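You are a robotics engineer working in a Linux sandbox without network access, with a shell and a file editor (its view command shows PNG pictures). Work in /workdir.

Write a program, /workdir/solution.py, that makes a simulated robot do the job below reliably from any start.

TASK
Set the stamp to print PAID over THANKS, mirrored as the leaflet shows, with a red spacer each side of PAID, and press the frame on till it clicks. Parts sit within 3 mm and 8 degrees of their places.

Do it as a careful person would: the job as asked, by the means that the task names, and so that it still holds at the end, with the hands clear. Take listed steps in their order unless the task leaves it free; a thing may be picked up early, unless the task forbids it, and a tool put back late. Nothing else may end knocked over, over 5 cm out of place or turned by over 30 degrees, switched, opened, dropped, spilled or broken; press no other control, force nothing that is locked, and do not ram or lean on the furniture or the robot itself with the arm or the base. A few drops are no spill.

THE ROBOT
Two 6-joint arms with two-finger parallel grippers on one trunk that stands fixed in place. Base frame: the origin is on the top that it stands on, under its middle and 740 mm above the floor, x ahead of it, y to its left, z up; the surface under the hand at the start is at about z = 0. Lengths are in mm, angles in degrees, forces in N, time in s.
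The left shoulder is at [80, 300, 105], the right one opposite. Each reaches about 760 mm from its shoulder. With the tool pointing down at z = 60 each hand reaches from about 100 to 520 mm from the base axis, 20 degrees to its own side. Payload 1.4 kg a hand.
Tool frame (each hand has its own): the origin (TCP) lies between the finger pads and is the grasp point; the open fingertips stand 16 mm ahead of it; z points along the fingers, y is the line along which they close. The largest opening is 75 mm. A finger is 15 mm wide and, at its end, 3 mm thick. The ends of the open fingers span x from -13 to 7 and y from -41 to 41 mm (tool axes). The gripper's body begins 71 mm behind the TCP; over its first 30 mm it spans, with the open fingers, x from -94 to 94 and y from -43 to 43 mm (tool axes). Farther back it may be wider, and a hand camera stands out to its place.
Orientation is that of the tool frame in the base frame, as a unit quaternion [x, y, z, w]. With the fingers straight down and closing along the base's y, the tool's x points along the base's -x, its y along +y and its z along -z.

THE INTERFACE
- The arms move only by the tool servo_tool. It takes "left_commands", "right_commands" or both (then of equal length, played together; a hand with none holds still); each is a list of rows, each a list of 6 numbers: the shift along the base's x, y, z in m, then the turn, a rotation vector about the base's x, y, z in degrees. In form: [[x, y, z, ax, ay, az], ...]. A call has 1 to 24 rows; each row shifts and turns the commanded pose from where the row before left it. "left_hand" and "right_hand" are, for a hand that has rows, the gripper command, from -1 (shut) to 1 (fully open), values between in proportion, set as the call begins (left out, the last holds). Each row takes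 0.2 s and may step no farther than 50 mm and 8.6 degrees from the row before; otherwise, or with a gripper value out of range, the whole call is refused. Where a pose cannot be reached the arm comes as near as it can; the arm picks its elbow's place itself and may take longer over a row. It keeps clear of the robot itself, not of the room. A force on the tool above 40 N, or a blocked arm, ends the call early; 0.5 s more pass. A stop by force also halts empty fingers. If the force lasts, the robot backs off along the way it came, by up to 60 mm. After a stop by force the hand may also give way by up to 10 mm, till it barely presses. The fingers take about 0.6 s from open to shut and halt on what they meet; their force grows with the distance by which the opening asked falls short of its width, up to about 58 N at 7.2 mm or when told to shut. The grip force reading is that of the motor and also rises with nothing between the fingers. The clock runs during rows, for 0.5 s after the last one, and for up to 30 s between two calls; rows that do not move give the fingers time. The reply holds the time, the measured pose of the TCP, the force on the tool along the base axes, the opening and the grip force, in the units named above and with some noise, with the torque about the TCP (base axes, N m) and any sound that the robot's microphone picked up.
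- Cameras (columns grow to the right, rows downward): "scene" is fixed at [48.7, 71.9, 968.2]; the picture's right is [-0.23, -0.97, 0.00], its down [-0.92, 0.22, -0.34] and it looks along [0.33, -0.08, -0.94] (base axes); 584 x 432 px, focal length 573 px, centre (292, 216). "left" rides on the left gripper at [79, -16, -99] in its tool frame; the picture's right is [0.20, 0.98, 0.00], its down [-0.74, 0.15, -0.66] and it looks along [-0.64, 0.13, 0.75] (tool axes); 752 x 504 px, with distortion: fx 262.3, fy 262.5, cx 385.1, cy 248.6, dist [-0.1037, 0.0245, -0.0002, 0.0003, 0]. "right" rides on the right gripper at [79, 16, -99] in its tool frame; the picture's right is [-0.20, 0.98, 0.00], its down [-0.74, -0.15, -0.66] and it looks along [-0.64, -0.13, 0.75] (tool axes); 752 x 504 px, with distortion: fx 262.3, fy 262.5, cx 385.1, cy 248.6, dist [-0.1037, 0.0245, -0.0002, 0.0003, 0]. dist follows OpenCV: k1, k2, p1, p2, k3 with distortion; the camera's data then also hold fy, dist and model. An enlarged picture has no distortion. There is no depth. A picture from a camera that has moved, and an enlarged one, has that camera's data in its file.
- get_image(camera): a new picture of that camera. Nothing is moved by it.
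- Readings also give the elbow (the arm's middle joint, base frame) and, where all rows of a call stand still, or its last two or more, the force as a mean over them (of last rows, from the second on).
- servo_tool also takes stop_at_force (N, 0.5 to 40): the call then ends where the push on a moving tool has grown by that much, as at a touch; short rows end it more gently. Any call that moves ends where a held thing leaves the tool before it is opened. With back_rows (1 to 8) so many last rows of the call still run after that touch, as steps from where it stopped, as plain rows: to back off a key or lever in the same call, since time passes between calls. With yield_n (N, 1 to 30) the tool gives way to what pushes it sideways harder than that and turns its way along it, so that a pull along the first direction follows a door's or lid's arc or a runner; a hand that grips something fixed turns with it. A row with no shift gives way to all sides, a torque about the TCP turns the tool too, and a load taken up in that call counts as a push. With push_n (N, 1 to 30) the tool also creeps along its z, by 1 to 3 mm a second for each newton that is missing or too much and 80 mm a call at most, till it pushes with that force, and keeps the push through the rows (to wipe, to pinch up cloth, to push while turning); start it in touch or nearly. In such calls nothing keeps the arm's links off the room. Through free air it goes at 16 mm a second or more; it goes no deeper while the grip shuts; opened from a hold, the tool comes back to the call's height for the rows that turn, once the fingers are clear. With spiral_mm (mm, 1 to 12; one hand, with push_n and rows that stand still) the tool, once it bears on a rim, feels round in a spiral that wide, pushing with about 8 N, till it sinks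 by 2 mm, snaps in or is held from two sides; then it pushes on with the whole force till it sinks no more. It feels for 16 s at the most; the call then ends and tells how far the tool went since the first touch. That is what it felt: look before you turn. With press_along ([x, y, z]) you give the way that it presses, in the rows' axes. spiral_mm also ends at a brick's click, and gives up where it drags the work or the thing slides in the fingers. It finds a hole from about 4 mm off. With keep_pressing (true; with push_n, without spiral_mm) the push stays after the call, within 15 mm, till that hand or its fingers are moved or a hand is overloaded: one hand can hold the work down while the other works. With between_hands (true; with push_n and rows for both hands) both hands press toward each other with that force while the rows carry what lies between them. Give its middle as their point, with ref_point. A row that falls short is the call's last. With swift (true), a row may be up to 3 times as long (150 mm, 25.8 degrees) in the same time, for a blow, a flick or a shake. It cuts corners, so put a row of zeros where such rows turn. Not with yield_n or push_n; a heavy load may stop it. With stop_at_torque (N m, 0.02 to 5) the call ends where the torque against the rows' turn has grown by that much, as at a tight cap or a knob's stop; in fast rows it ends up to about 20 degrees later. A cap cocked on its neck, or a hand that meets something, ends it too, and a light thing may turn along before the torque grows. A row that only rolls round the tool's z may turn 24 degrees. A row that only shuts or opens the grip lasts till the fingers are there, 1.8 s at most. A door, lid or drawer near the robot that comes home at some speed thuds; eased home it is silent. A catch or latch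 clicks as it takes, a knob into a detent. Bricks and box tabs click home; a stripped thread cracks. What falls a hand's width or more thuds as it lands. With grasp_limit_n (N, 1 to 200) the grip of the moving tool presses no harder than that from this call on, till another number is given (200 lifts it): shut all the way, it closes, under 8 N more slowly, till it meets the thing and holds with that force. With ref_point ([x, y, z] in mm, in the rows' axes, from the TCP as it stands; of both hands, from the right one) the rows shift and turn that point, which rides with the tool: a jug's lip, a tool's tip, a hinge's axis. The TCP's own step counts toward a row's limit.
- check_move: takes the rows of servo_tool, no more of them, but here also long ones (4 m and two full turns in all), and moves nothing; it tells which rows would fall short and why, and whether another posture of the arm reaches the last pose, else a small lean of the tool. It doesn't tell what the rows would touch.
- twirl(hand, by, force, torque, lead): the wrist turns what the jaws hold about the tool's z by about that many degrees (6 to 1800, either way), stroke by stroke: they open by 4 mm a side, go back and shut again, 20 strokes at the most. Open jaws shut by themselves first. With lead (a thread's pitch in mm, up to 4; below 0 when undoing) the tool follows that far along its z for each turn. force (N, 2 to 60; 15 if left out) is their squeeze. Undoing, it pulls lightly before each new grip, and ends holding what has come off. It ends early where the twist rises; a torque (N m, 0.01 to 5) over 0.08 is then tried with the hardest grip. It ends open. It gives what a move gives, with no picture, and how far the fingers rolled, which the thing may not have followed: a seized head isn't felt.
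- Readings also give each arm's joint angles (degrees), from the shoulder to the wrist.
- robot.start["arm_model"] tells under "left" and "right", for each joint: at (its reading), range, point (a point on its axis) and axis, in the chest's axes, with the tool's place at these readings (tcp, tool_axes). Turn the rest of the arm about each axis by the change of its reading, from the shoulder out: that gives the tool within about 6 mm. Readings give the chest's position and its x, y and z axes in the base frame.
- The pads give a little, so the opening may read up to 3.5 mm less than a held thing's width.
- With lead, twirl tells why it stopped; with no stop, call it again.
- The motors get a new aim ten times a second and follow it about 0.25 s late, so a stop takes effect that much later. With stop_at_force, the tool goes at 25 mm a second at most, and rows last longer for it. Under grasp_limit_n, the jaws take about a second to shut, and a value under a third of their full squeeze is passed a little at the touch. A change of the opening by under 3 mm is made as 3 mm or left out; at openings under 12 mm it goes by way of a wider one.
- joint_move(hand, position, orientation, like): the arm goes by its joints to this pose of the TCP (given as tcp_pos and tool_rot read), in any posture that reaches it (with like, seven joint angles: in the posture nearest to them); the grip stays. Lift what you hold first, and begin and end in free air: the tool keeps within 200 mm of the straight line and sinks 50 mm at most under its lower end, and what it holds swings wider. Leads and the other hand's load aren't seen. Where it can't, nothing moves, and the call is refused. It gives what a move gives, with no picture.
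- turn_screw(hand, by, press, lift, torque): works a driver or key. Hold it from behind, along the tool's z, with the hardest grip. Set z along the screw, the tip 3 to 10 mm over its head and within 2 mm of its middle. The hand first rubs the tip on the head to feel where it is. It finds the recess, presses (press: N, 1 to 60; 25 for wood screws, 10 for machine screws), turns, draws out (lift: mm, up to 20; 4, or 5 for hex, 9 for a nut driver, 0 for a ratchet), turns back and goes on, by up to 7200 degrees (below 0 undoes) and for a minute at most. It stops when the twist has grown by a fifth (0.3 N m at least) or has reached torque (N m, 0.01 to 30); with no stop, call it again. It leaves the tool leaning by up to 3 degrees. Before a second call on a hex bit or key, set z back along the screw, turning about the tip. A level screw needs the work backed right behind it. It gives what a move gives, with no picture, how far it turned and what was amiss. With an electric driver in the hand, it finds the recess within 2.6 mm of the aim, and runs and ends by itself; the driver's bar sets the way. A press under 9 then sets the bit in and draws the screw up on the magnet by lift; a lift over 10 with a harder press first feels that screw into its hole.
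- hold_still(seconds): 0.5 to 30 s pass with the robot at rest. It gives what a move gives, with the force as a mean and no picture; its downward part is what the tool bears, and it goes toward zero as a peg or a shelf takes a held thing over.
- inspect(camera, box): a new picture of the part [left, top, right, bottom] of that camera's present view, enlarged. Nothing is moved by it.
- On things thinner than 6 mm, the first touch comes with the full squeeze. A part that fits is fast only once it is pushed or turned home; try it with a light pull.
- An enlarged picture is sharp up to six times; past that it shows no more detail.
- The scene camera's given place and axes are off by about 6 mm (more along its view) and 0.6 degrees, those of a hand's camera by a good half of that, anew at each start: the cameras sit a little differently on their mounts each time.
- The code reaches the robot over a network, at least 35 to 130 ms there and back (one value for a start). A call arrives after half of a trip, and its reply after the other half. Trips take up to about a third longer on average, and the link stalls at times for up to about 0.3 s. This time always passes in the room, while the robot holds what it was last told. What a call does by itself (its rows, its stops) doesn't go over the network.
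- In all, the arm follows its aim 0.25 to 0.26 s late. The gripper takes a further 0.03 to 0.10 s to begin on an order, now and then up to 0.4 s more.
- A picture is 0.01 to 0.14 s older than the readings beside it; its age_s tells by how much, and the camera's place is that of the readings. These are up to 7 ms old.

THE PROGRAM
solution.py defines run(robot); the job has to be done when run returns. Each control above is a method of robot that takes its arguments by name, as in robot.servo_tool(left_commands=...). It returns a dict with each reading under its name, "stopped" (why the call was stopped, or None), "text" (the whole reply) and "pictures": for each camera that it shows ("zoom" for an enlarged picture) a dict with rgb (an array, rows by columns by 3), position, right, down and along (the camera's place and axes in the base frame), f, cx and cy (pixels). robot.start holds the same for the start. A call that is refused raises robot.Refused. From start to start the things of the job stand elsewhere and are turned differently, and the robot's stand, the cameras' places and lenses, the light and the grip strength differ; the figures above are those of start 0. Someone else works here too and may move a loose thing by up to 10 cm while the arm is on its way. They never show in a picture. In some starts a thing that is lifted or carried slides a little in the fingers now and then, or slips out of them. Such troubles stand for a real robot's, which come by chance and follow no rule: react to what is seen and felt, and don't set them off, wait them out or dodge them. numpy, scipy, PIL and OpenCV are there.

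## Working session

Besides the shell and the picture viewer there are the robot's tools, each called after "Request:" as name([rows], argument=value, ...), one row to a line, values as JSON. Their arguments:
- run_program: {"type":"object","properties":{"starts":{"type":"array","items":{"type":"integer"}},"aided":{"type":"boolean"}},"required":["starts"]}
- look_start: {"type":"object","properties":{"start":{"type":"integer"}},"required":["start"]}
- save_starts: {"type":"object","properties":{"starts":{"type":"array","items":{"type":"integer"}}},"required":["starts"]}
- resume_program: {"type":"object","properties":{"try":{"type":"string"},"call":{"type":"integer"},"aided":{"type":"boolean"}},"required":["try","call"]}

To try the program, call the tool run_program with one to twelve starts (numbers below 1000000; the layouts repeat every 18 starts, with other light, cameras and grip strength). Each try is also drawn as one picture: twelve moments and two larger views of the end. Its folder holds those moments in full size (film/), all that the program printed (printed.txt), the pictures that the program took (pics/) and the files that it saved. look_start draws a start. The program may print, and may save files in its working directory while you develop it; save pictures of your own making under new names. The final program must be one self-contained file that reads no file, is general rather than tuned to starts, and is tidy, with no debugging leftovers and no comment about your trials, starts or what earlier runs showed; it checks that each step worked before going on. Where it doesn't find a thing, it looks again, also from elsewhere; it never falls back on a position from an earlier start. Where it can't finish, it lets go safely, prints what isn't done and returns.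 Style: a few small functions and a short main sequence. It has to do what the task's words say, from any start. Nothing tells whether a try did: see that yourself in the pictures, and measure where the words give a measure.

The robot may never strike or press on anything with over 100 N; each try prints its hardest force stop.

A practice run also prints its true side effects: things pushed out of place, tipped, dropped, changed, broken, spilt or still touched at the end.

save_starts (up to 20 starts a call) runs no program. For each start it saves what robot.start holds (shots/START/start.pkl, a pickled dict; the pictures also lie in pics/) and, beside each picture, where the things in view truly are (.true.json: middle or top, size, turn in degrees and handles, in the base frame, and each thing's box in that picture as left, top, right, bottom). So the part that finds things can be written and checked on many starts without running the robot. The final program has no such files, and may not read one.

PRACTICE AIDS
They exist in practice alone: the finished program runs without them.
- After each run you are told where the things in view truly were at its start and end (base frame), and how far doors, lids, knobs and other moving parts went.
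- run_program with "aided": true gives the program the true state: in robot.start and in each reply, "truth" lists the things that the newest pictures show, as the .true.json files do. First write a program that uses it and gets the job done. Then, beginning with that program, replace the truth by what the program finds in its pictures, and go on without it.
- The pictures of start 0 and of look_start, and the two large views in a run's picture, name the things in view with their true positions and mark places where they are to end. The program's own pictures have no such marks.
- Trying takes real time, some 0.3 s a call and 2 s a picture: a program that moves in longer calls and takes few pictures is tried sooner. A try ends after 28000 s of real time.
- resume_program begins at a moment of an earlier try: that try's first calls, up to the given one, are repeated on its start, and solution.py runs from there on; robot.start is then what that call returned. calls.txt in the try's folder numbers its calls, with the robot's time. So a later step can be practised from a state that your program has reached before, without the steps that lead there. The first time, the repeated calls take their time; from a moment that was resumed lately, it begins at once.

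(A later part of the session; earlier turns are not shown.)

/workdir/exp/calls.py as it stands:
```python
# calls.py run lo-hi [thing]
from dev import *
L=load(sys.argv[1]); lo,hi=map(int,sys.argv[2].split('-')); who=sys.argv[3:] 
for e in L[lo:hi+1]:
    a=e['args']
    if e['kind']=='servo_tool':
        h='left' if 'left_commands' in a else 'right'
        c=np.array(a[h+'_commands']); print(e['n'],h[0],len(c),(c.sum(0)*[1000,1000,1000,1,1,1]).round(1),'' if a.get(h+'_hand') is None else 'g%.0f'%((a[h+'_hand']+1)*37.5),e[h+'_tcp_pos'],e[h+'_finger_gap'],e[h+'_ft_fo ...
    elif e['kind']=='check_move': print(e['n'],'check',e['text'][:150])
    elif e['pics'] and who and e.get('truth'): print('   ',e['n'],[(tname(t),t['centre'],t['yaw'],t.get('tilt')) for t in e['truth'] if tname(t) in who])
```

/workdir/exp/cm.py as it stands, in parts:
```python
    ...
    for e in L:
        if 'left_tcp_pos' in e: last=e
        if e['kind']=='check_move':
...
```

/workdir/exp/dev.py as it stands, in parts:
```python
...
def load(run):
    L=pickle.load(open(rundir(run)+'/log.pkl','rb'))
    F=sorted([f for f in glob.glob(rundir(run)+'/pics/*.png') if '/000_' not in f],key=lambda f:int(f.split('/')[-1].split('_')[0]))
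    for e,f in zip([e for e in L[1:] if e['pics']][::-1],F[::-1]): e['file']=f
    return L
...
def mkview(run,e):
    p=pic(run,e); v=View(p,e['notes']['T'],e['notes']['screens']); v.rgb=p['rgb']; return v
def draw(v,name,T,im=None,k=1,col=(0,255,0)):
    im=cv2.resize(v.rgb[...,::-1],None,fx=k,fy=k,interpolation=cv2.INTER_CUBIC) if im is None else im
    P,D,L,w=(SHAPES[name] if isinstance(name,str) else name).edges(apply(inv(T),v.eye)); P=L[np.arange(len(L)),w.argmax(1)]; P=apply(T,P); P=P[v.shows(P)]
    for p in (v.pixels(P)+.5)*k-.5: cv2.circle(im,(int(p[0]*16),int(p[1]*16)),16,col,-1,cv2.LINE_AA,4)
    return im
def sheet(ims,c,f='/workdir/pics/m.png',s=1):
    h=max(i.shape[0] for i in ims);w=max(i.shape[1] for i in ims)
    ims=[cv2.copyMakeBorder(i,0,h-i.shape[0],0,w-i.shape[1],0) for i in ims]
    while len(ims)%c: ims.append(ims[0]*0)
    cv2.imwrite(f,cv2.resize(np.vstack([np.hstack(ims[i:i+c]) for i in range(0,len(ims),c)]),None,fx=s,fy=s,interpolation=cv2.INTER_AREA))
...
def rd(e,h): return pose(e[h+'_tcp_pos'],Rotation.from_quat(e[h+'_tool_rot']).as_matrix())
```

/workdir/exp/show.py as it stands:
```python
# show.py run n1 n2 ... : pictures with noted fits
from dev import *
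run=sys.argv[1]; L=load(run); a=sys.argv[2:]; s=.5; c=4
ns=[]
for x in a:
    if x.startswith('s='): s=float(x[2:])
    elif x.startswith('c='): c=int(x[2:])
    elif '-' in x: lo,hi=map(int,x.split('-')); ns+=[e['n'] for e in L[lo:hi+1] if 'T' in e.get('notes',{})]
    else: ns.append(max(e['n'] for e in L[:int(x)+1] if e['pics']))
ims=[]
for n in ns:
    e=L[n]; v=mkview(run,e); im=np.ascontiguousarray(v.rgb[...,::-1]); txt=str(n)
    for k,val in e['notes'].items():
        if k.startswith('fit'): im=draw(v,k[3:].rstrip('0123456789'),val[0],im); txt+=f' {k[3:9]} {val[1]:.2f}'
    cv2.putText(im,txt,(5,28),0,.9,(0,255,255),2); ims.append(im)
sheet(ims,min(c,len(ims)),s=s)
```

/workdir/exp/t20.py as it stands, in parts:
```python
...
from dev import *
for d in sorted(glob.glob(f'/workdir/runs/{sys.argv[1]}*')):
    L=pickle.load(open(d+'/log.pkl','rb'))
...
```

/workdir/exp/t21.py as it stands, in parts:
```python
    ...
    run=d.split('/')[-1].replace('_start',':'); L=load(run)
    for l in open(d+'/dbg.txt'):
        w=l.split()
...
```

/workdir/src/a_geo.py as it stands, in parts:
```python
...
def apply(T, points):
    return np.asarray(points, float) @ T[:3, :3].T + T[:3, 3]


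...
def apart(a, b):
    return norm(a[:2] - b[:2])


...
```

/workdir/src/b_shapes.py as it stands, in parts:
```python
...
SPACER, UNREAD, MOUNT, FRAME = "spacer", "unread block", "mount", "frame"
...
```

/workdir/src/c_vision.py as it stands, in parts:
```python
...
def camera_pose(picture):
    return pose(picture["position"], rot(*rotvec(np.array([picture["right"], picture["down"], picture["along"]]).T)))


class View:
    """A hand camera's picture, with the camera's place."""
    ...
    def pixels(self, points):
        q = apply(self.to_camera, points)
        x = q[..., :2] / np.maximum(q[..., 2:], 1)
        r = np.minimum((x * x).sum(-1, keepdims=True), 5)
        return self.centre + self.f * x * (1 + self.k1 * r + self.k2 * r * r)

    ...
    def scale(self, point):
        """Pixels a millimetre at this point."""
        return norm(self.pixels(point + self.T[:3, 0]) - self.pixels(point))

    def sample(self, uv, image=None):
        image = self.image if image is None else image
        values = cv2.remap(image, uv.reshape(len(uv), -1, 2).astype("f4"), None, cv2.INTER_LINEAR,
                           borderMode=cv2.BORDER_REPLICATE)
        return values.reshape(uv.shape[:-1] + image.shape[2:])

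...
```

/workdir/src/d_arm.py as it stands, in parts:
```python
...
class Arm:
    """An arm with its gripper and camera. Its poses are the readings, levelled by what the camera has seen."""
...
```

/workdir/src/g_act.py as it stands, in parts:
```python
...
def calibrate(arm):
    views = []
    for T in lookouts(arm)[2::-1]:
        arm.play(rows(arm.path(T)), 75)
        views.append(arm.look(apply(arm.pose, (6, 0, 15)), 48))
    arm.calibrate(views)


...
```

View /workdir/runs/024_start41/film.png

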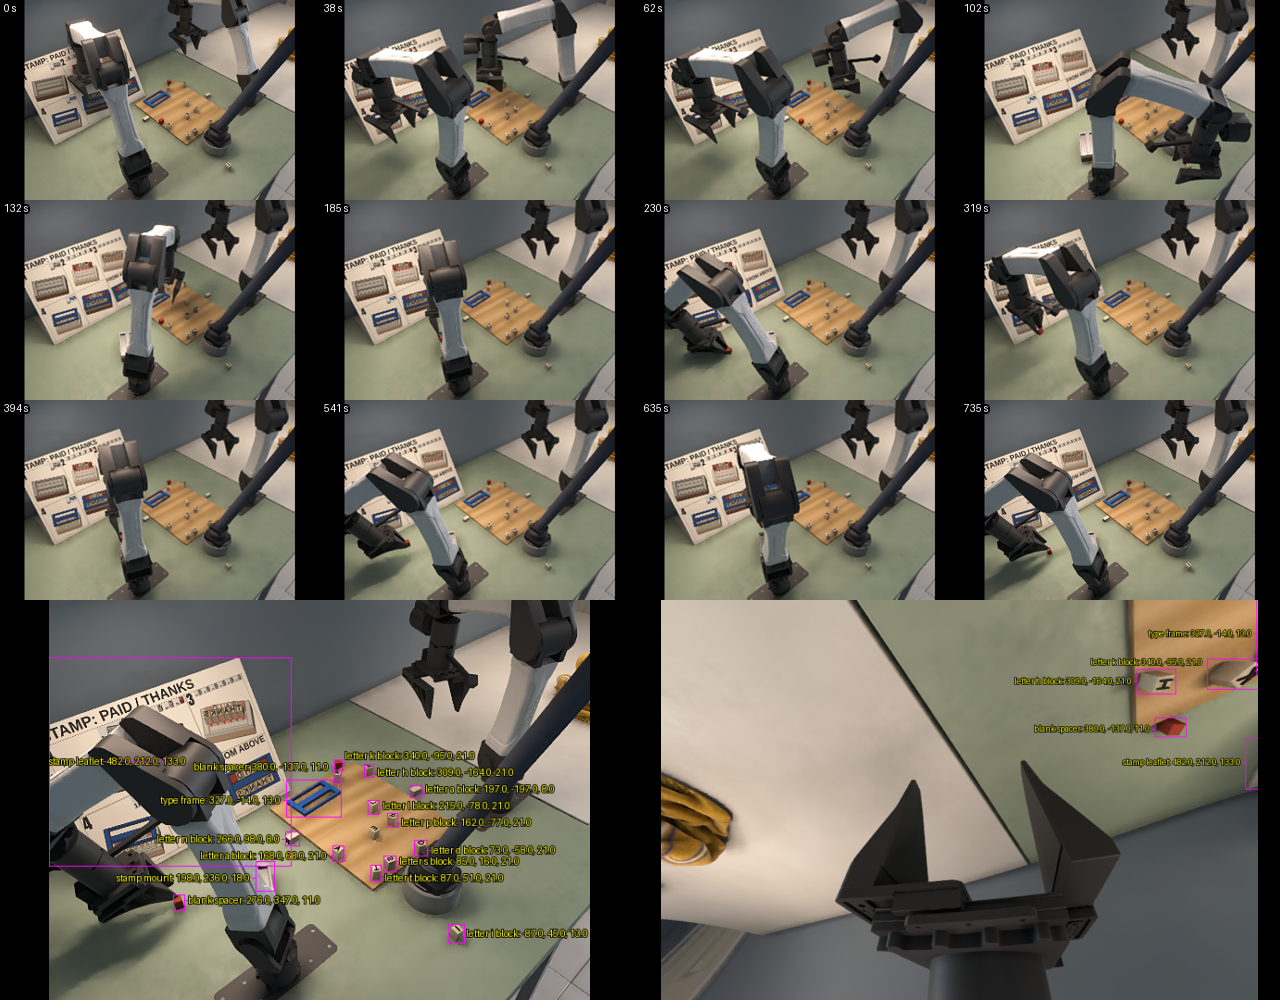

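```bash
cd /workdir/exp; cat > t23.py <<'E'
from dev import *
run='24:41'; L=load(run); ims=[]
for n in (141,147,186,276):
    e=L[n]
    if not e['pics']: e=L[n+1]
    v=mkview(run,e); k,(T,sh)=[(k,val) for k,val in e['notes'].items() if k.startswith('fit')][0]
    im=draw(v,MOUNT,T,k=3); uv=(v.pixels(apply(T,(-30,10,0)))+.5)*3
    im=cv2.getRectSubPix(im,(600,600),tuple(map(float,uv))); ims.append(im)
sheet(ims,2)
E
python t23.py
```

```text
(no output)
```

View /workdir/pics/m.png

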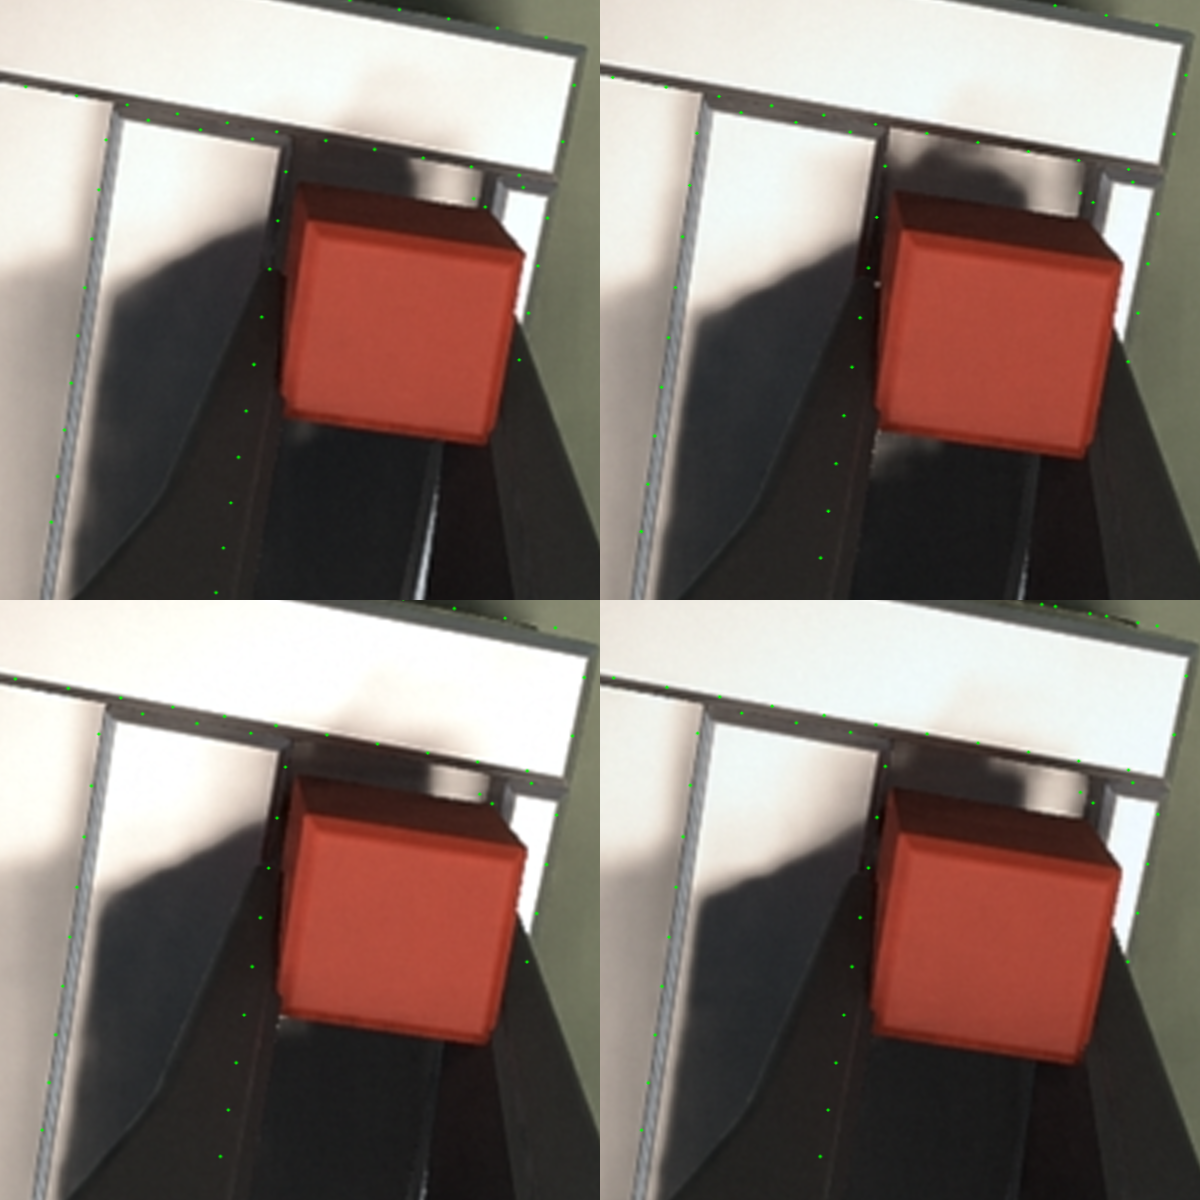

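```bash
cd /workdir/exp; cat > t24.py <<'E'
from dev import *
tot=0
for d in sorted(glob.glob(f'/workdir/runs/{sys.argv[1]}*')):
    L=pickle.load(open(d+'/log.pkl','rb')); lines=[l.replace('|',' ').split() for l in open(d+'/dbg.txt') if l[0].isdigit()]
    i=0; ys=[]
    while i<len(lines):
        if lines[i][1]=='load': ld=lines[i]; ys.append(float(ld[-10]))
        if lines[i][1]=='sink':
            j=i
            while j<len(lines) and lines[j][1]=='sink': j+=1
            S=np.array([l[2:11] for l in lines[i:j]],float); tot+=1
            stall=(S[:,2]>6.5)&(S[:,8]>3.5)
            if stall.sum()>=1 and '41' not in d:
                e=L[int(lines[i][0])-1]; print(d[-2:],lines[i][0],ld[2][:2],'r%.0f'%apart(np.array(e['left_tcp_pos']),np.array([60,300])),'FAIL' if S[-1,2]>6 else 'ok',' '.join('(%.1f %.1f %.1f w%.1f F%.0f)'%(*s[:3],s[5],s[8]) for s in S[:6]))
            i=j
        else: i+=1
    print(d[-7:],'in-hand y median %.1f'%np.median(ys))
print(tot)
E
python t24.py 024
```

```text
start18 in-hand y median 0.1
start24 in-hand y median 0.2
start28 in-hand y median 0.2
start29 in-hand y median 0.2
start31 in-hand y median 0.2
start32 in-hand y median 0.1
start33 in-hand y median 0.3
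34 1015 A r327 FAIL (2.7 0.3 14.4 w0.0 F7) (2.7 0.2 14.5 w-0.0 F7) (2.7 0.2 14.5 w-0.0 F6) (2.6 0.2 14.5 w-0.0 F6) (2.6 0.2 14.5 w-0.0 F6) (2.6 0.1 14.5 w-0.0 F5)
34 1054 A r328 FAIL (4.7 0.3 14.5 w0.0 F4) (4.4 0.1 14.3 w0.0 F7) (4.2 0.0 14.4 w0.0 F6) (4.1 -0.0 14.3 w-0.0 F5) (4.0 -0.1 14.3 w-0.0 F5) (3.9 -0.1 14.3 w-0.0 F5)
34 1137 A r327 FAIL (4.7 0.4 14.5 w0.1 F-0) (4.8 0.0 13.8 w0.1 F3) (4.7 -0.1 13.6 w0.1 F7) (4.5 -0.1 13.7 w0.2 F7) (4.4 -0.2 13.7 w0.2 F7) (4.4 -0.3 13.7 w0.2 F7)
34 1176 A r327 FAIL (4.8 0.2 14.3 w0.0 F0) (4.6 0.1 13.8 w-0.0 F6) (4.5 0.0 13.8 w-0.0 F6) (4.3 -0.0 13.9 w-0.0 F5) (4.3 -0.0 13.9 w-0.0 F6) (4.2 -0.1 13.9 w-0.0 F6)
34 1258 A r327 FAIL (4.6 -0.2 14.1 w-0.3 F1) (4.6 -0.3 13.9 w-0.3 F5) (4.6 -0.3 13.9 w-0.3 F5) (4.5 -0.3 14.0 w-0.3 F4) (4.5 -0.3 14.0 w-0.3 F4) (4.4 -0.4 13.7 w-0.2 F9)
34 1309 A r328 FAIL (4.2 -1.0 14.1 w0.1 F2) (4.2 -1.0 14.0 w0.1 F4) (4.0 -0.9 13.7 w0.1 F7) (3.8 -1.0 13.8 w0.1 F6) (3.7 -0.8 13.9 w0.1 F7) (3.6 -0.8 13.8 w0.1 F8)
34 1403 A r327 FAIL (5.3 0.9 14.1 w0.1 F2) (5.2 0.5 13.8 w0.1 F6) (5.0 0.3 13.8 w0.1 F6) (4.9 0.2 13.9 w0.1 F5) (4.8 0.1 13.8 w0.1 F5) (4.8 -0.1 13.8 w0.1 F5)
34 1442 A r329 FAIL (5.3 -0.7 14.0 w-0.3 F1) (5.2 -0.8 13.7 w-0.3 F5) (5.0 -0.8 13.8 w-0.3 F5) (4.9 -0.8 13.8 w-0.3 F4) (4.7 -0.9 13.6 w-0.3 F8) (4.5 -1.0 13.7 w-0.3 F8)
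34 1535 A r328 FAIL (5.2 -1.0 14.1 w0.0 F2) (5.0 -0.9 13.8 w-0.1 F7) (4.9 -1.0 13.8 w-0.1 F5) (4.8 -0.9 13.9 w-0.1 F6) (4.6 -0.8 13.9 w-0.1 F6) (4.5 -0.8 13.9 w-0.1 F5)
start34 in-hand y median 0.1
start38 in-hand y median 0.2
start39 in-hand y median 0.2
start41 in-hand y median 4.6
45 642 sp r239 ok (1.6 0.9 11.8 w0.4 F0) (1.6 0.6 10.9 w0.3 F2) (1.6 -1.0 6.8 w0.3 F4) (1.5 -0.9 6.6 w0.3 F9) (1.4 -0.8 6.6 w0.3 F5) (1.4 -0.6 3.0 w0.3 F3)
45 1173 T r269 ok (0.9 0.1 12.2 w0.6 F-1) (0.9 -0.2 11.5 w0.7 F1) (0.9 -1.2 8.5 w0.7 F2) (0.8 -1.0 8.4 w0.7 F4) (0.8 -0.9 8.2 w0.7 F4) (0.8 -0.8 8.3 w0.8 F2)
start45 in-hand y median 0.2
142
```

```bash
cd /workdir/exp; cat > t25.py <<'E'
from dev import *
class A: pass
ims=[]
for d in sorted(glob.glob('/workdir/runs/02[34]*')):
    run=d.split('/')[-1].replace('_start',':'); L=load(run); out=[]
    for h,ns in (('left',(2,4,6)),('right',(10,12,14))):
        es=[e for e in L[:20] if e['pics'] and e.get('notes',{}).get('arm')==h][:3]
        views=[mkview(run,e) for e in es]; a=A(); a.gap=74.9
        a.given_camera=inv(rd(L[0],h))@camera_pose(L[0]['pics'][h]); a.wide=views[0]
        Arm.calibrate(a,views); out.append(a.camera[:3,3]-a.given_camera[:3,3])
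        if run=='024:41' and h=='left':
            v=View(views[0].picture,a.given_camera); light=np.exp(np.max([w.image[...,0] for w in views],0)); ticks=np.arange(-12,12,.1)
            for side in (-1,1):
                tip=np.array([6.5,side*(a.gap/2+1.6),15]); uv=v.pixels(tip)+np.stack(np.meshgrid(ticks,ticks),-1)*v.scale(tip); shade=v.sample(uv,light)
                ims+=[cv2.cvtColor(np.clip(shade*1.3,0,255).astype('u1'),cv2.COLOR_GRAY2BGR),cv2.cvtColor(255*(shade<(np.percentile(shade,3)+np.median(shade))/2).astype('u1'),cv2.COLOR_GRAY2BGR)]
    print(run,*[o.round(1) for o in out])
sheet(ims,4)
E
python t25.py
```

```text
023:15 [-3.8  5.3  6. ] [-0.8 -2.5  1.9]
023:19 [-3.1 -1.4  0.6] [-7.3  1.   6.7]
023:20 [-0.5  1.8  1.3] [ 1.8 -0.7 -1.2]
023:21 [3.7 1.5 3.2] [-1.2 -1.6  1.9]
023:22 [ 1.4 -3.3 -0.9] [ 1.9 -0.2 -0.3]
023:23 [-2.  -0.1  1.8] [ 3.3 -1.5 -7.9]
023:25 [6.  0.1 0.2] [-0.4  2.2 -1.1]
023:27 [0.5 0.4 2.6] [ 0.4 -2.  -3.2]
023:30 [-0.2  4.9  0.7] [-3.9  0.3 -0.2]
023:35 [ 2.7 -0.4  1.5] [-0.5 -0.7  0.3]
023:6 [ 2.5  1.8 -1. ] [-1.2 -0.7  6.4]
023:8 [-1.6  1.8  2.9] [-2.  -1.5 -0.3]
024:18 [ 5.3 -1.8 -4.2] [2.7 3.2 3.3]
024:24 [-3.3 -2.5  4.9] [-1.8  0.5 -2.2]
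024:28 [ 2.2  1.6 -3.8] [ 3.8 -1.3  0. ]
024:29 [ 4.1 -1.  -0.3] [ 1.5 -3.8 -4.1]
024:31 [-0.3  4.4 -0.3] [-2.1  0.5 -0. ]
024:32 [-2.8 -2.7  2.6] [ 0.8 -5.  -3.3]
024:33 [1.  0.6 1.5] [ 3.  -3.9  1.7]
024:34 [2.4 1.6 4. ] [ 1.  -1.3  5.4]
024:38 [ 2.1 -1.5 -3.2] [-2.3  0.2  1.7]
024:39 [ 4.5  2.1 -3.1] [ 0.5 -0.2 -3.7]
024:41 [1.2 5.5 8.6] [ 6.5  0.6 -5.5]
024:45 [ 3.  -2.8  0.3] [ 3.8 -0.  -4.1]
```

View /workdir/pics/m.png

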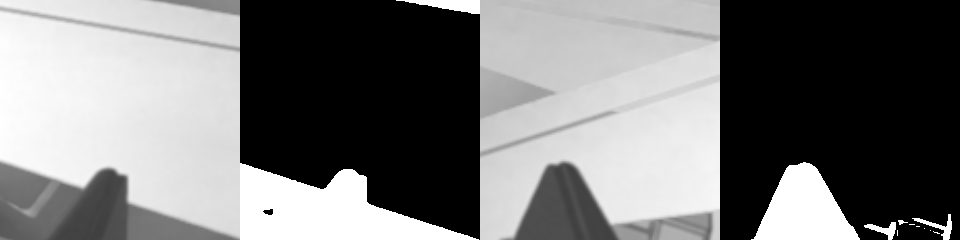

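```bash
cd /workdir; awk '$1>690 && $1<840' runs/024_start34/dbg.txt | cut -c1-130 | grep -v "find [sDI]"; cd exp; python calls.py 24:34 725-760 A P | grep -v check | cut -c1-200 | awk 'NR%2==0'
```

```text
698 grip   0.6  -0.0   0.9  -0.1   0.1   0.1 |
701 load spacer   1.8   0.0  11.9 |   0.4   1.4  -3.4   1.6  -0.7  -0.6 | 0.91 14.1 
707 load spacer   1.5   0.0  12.2 |   0.3  -0.0  -0.3   0.0  -0.6   0.0 | 0.91 14.1 
729 take left spacer 270.0 249.5   5.7 | 0.0
739 grip  -0.7  -0.7   0.3  -0.3   0.0   0.2 |
742 load spacer   3.4   0.1  15.3 |  -1.2   0.6  -0.4   0.0   0.2  -0.0 | 0.86 14.0 
749 load spacer   3.3   0.1  15.4 |   0.1   0.0   0.1   0.0   0.1  -0.0 | 0.88 14.0 
771 take left spacer 274.3 352.8   8.4 | 1.0
783 grip   0.7  -0.6   1.4  -0.3  -0.2   0.1 |
786 load spacer   3.0   0.1  17.5 |   0.0   0.5   0.3   0.0   0.2  -0.0 | 0.92 14.1 
790 load spacer   2.9   0.1  17.6 |   0.6   0.5   0.0   0.0   0.3  -0.0 | 0.91 14.1 
793 align   0.8  -0.3   1.5  -0.3   0.1   0.0 |   0.7   0.3   0.6 |
795 align  -0.0   1.1  -0.5  -0.1   0.2   0.0 |   0.5   0.4   0.3 |
797 align  -0.7   1.0  -1.4  -0.0   0.3  -0.0 |  -0.4   1.0   0.4 |
799 align  -0.4  -0.6  -0.3   0.0  -0.1  -0.1 |  -3.3   0.7  -1.1 |
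799 close   4.5  -0.6  13.2   0.0   2.4  -0.1 |  -3.3   0.7  -1.1 | 0
801 close   0.9  -2.0  12.4   0.2   2.3   0.1 |   0.3   0.7   0.1 | 2.4
801 sink   0.9  -2.0  12.4   0.2   2.3   0.1 |   0.3   0.7   0.1 | 1.5
803 sink   0.9  -2.0  12.3   0.2   2.3   0.1 |   1.9   0.1  -0.2 | 1.5
805 sink   0.9  -1.9  12.2   0.1   2.3   0.1 |   1.5  -0.2   0.1 | 1.5
807 sink   0.8  -1.7  12.2  -0.1   2.2   0.1 |   0.9  -0.2   0.6 | 1.5
809 sink   0.8  -1.5  12.1  -0.3   2.1   0.1 |   2.8  -0.7   0.5 | 1.5
811 sink   0.8  -0.5  12.2  -0.2   2.1   0.1 |   2.6  -1.4   0.3 | 1.5
813 sink   0.9   1.0   7.6  -0.2   2.0   0.2 |   2.9  -0.9   1.5 | 1.5
815 sink   0.8   1.0   7.6  -0.2   2.0   0.1 |   0.9   0.0  -0.7 | 1.5
817 sink   0.9   1.0   7.6  -0.2   2.0   0.1 |   0.4   0.4   1.2 | 1.5
821 SETBACK the spacer did not enter the channel
830   find A  -1.1   0.5 | 0.46 0.75
830   find P   9.9   0.4 | 0.41 0.14
831 load spacer   2.8   0.2  17.7 |   0.1   0.0  -0.1   0.0   0.1  -0.0 | 0.91 14.1 
838 load spacer   2.8   0.2  17.8 |   0.1   0.0  -0.1   0.0  -0.1  -0.0 | 0.9 14.1 
727 l 12 [ 31.4  -7.7  52.3   0.7   1.3 -60.3] g75 [301.5, 244.3, 112.3] 75.0 [-1.0, 0.4, 0.0]  
    729 [('P', [354.0, 153.0, 39.0], 49.0, 0), ('A', [434.0, -29.0, 21.0], 39.0, 0), ('A', [344.0, 143.0, 39.0], 49.0, 0)]
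733 l 16 [-35.7   0.4 -52.1  12.9 -38.8  55.2] g28 [265.6, 244.0, 60.6] 28.1 [0.3, -0.5, 0.5]  
735 l 2 [  0.7  -2.4 -13.6   0.6   1.7   1.4]  [265.7, 241.8, 47.7] 28.1 [0.3, 0.7, -0.4]  
737 l 2 [  0.1   0.  -17.8   0.1   0.1  -0.2]  [266.2, 241.1, 30.6] 28.1 [-1.0, 0.8, 1.2]  
739 l 1 [-0.7  1.1 -7.9 -0.1  0.  -0.3]  [266.5, 242.5, 23.0] 28.1 [-0.4, -0.7, 0.1]  
741 l 3 [ 0.  0. 55.  0.  0. -0.]  [265.8, 242.9, 74.8] 14.0 [0.1, -0.5, -0.8]  
745 l 16 [ 33.2 113.9  35.3 -20.6  32.  -28.8]  [299.2, 357.6, 110.4] 14.0 [-1.9, -0.2, -1.1]  
    747 [('P', [354.0, 153.0, 39.0], 49.0, 0), ('A', [434.0, -29.0, 21.0], 39.0, 0), ('A', [344.0, 143.0, 39.0], 49.0, 0)]
    749 [('P', [354.0, 153.0, 39.0], 49.0, 0), ('A', [434.0, -29.0, 21.0], 39.0, 0), ('A', [344.0, 143.0, 39.0], 49.0, 0)]
753 l 1 [ -0.6   0.  -13.   -0.2   0.7   0.2]  [273.4, 361.0, 47.7] 14.0 [-1.0, -2.1, 0.4]  
755 l 1 [ 0.  0. -3.  0.  0.  0.]  [274.0, 361.7, 42.4] 14.0 [-0.8, 0.4, 0.9]  
757 l 1 [ 0.  0. -3.  0.  0.  0.]  [273.0, 361.5, 35.5] 14.0 [0.9, 1.0, -0.4]  
759 l 1 [ 0.  0. -3.  0.  0.  0.]  [273.3, 361.6, 29.5] 14.0 [-0.1, -0.4, 0.3]  
```

```bash
cd /workdir/exp; python calls.py 24:34 811-830 A P spacer | grep -v check | sed 's/(.A., .434[^)]*), //; s/\.0//g' | cut -c1-260; python show.py 24:34 817 821 824 830 s=.6 c=2
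```

```text
    811 [('spacer', [316, 112, 37], 49, 0), ('P', [353, 154, 39], 49, 0), ('spacer', [363, 164, 49], -131, 2), ('A', [344, 143, 39], 49, 0)]
812 l 3 [-0.3  0.2 -6.  -0.   0.  -0. ]  [363.1, 164, 61] 14.1 [2.9, -0.9, 1.5]  
    813 [('spacer', [316, 112, 37], 49, 0), ('P', [353, 154, 39], 49, 0), ('spacer', [362, 165, 44], -131, 2), ('A', [344, 143, 39], 49, 0)]
814 l 1 [ 0.5 -0.5  0.  -0.   0.  -0. ]  [362.7, 163.9, 60.9] 14.1 [0.9, 0, -0.7]  
    815 [('spacer', [316, 112, 37], 49, 0), ('P', [353, 154, 39], 49, 0), ('spacer', [362, 165, 44], -131, 2), ('A', [344, 143, 39], 49, 0)]
816 l 1 [ 0.5 -0.5  0.  -0.   0.  -0. ]  [363.1, 164.2, 60.8] 14.1 [0.4, 0.4, 1.2]  
    817 [('spacer', [316, 112, 37], 49, 0), ('P', [353, 154, 39], 49, 0), ('spacer', [362, 165, 44], -131, 2), ('A', [344, 143, 39], 49, 0)]
818 l 3 [ 0.5 -0.5 -6.  -0.   0.  -0. ]  [363.3, 163.5, 60.3] 14.1 [1.3, -0.8, 3.3]  
    819 [('spacer', [316, 112, 37], 49, 0), ('P', [353, 154, 39], 49, 0), ('spacer', [362, 165, 44], -131, 2), ('A', [344, 143, 39], 49, 0)]
820 l 2 [ 2.3  2.5  0.   0.  -0.   0. ]  [364, 165.2, 59.9] 14.1 [-0.8, -0.8, 1.5]  
    821 [('spacer', [316, 112, 37], 49, 0), ('P', [353, 154, 39], 49, 0), ('spacer', [362, 165, 44], -131, 2), ('A', [344, 143, 39], 49, 0)]
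822 l 3 [ 0.  0. 40. -0.  0. -0.]  [360.9, 166.4, 90.2] 14.1 [-1, 0.7, -1.5]  
823 l 1 [ 0.   0.   9.6 -0.   0.  -0. ]  [361.3, 166.3, 100.2] 14.1 [-0.2, 0.4, -0.3]  
825 l 18 [ 13.6 -56.6  10.1   0.8  -3.6 -79.3]  [374.9, 110.4, 113.2] 14.1 [-1, 0.6, -0.1]  
    826 [('spacer', [316, 112, 37], 49, 0), ('P', [362, 159, 46], 49, 33), ('spacer', [373, 116, 97], 150, 1), ('A', [348, 148, 39], 49, 51)]
    827 [('spacer', [316, 112, 37], 49, 0), ('P', [362, 159, 46], 49, 33), ('spacer', [373, 116, 97], 150, 1), ('A', [348, 148, 39], 49, 51)]
829 l 16 [-31.2  74.  -12.2  -0.4   1.7  78.8]  [344.4, 182.8, 102.8] 14.1 [-0.3, 0, -0.1]  
    830 [('spacer', [316, 112, 37], 49, 0), ('P', [362, 159, 46], 49, 33), ('spacer', [343, 184, 86], -132, 1), ('A', [348, 148, 39], 49, 51)]
```

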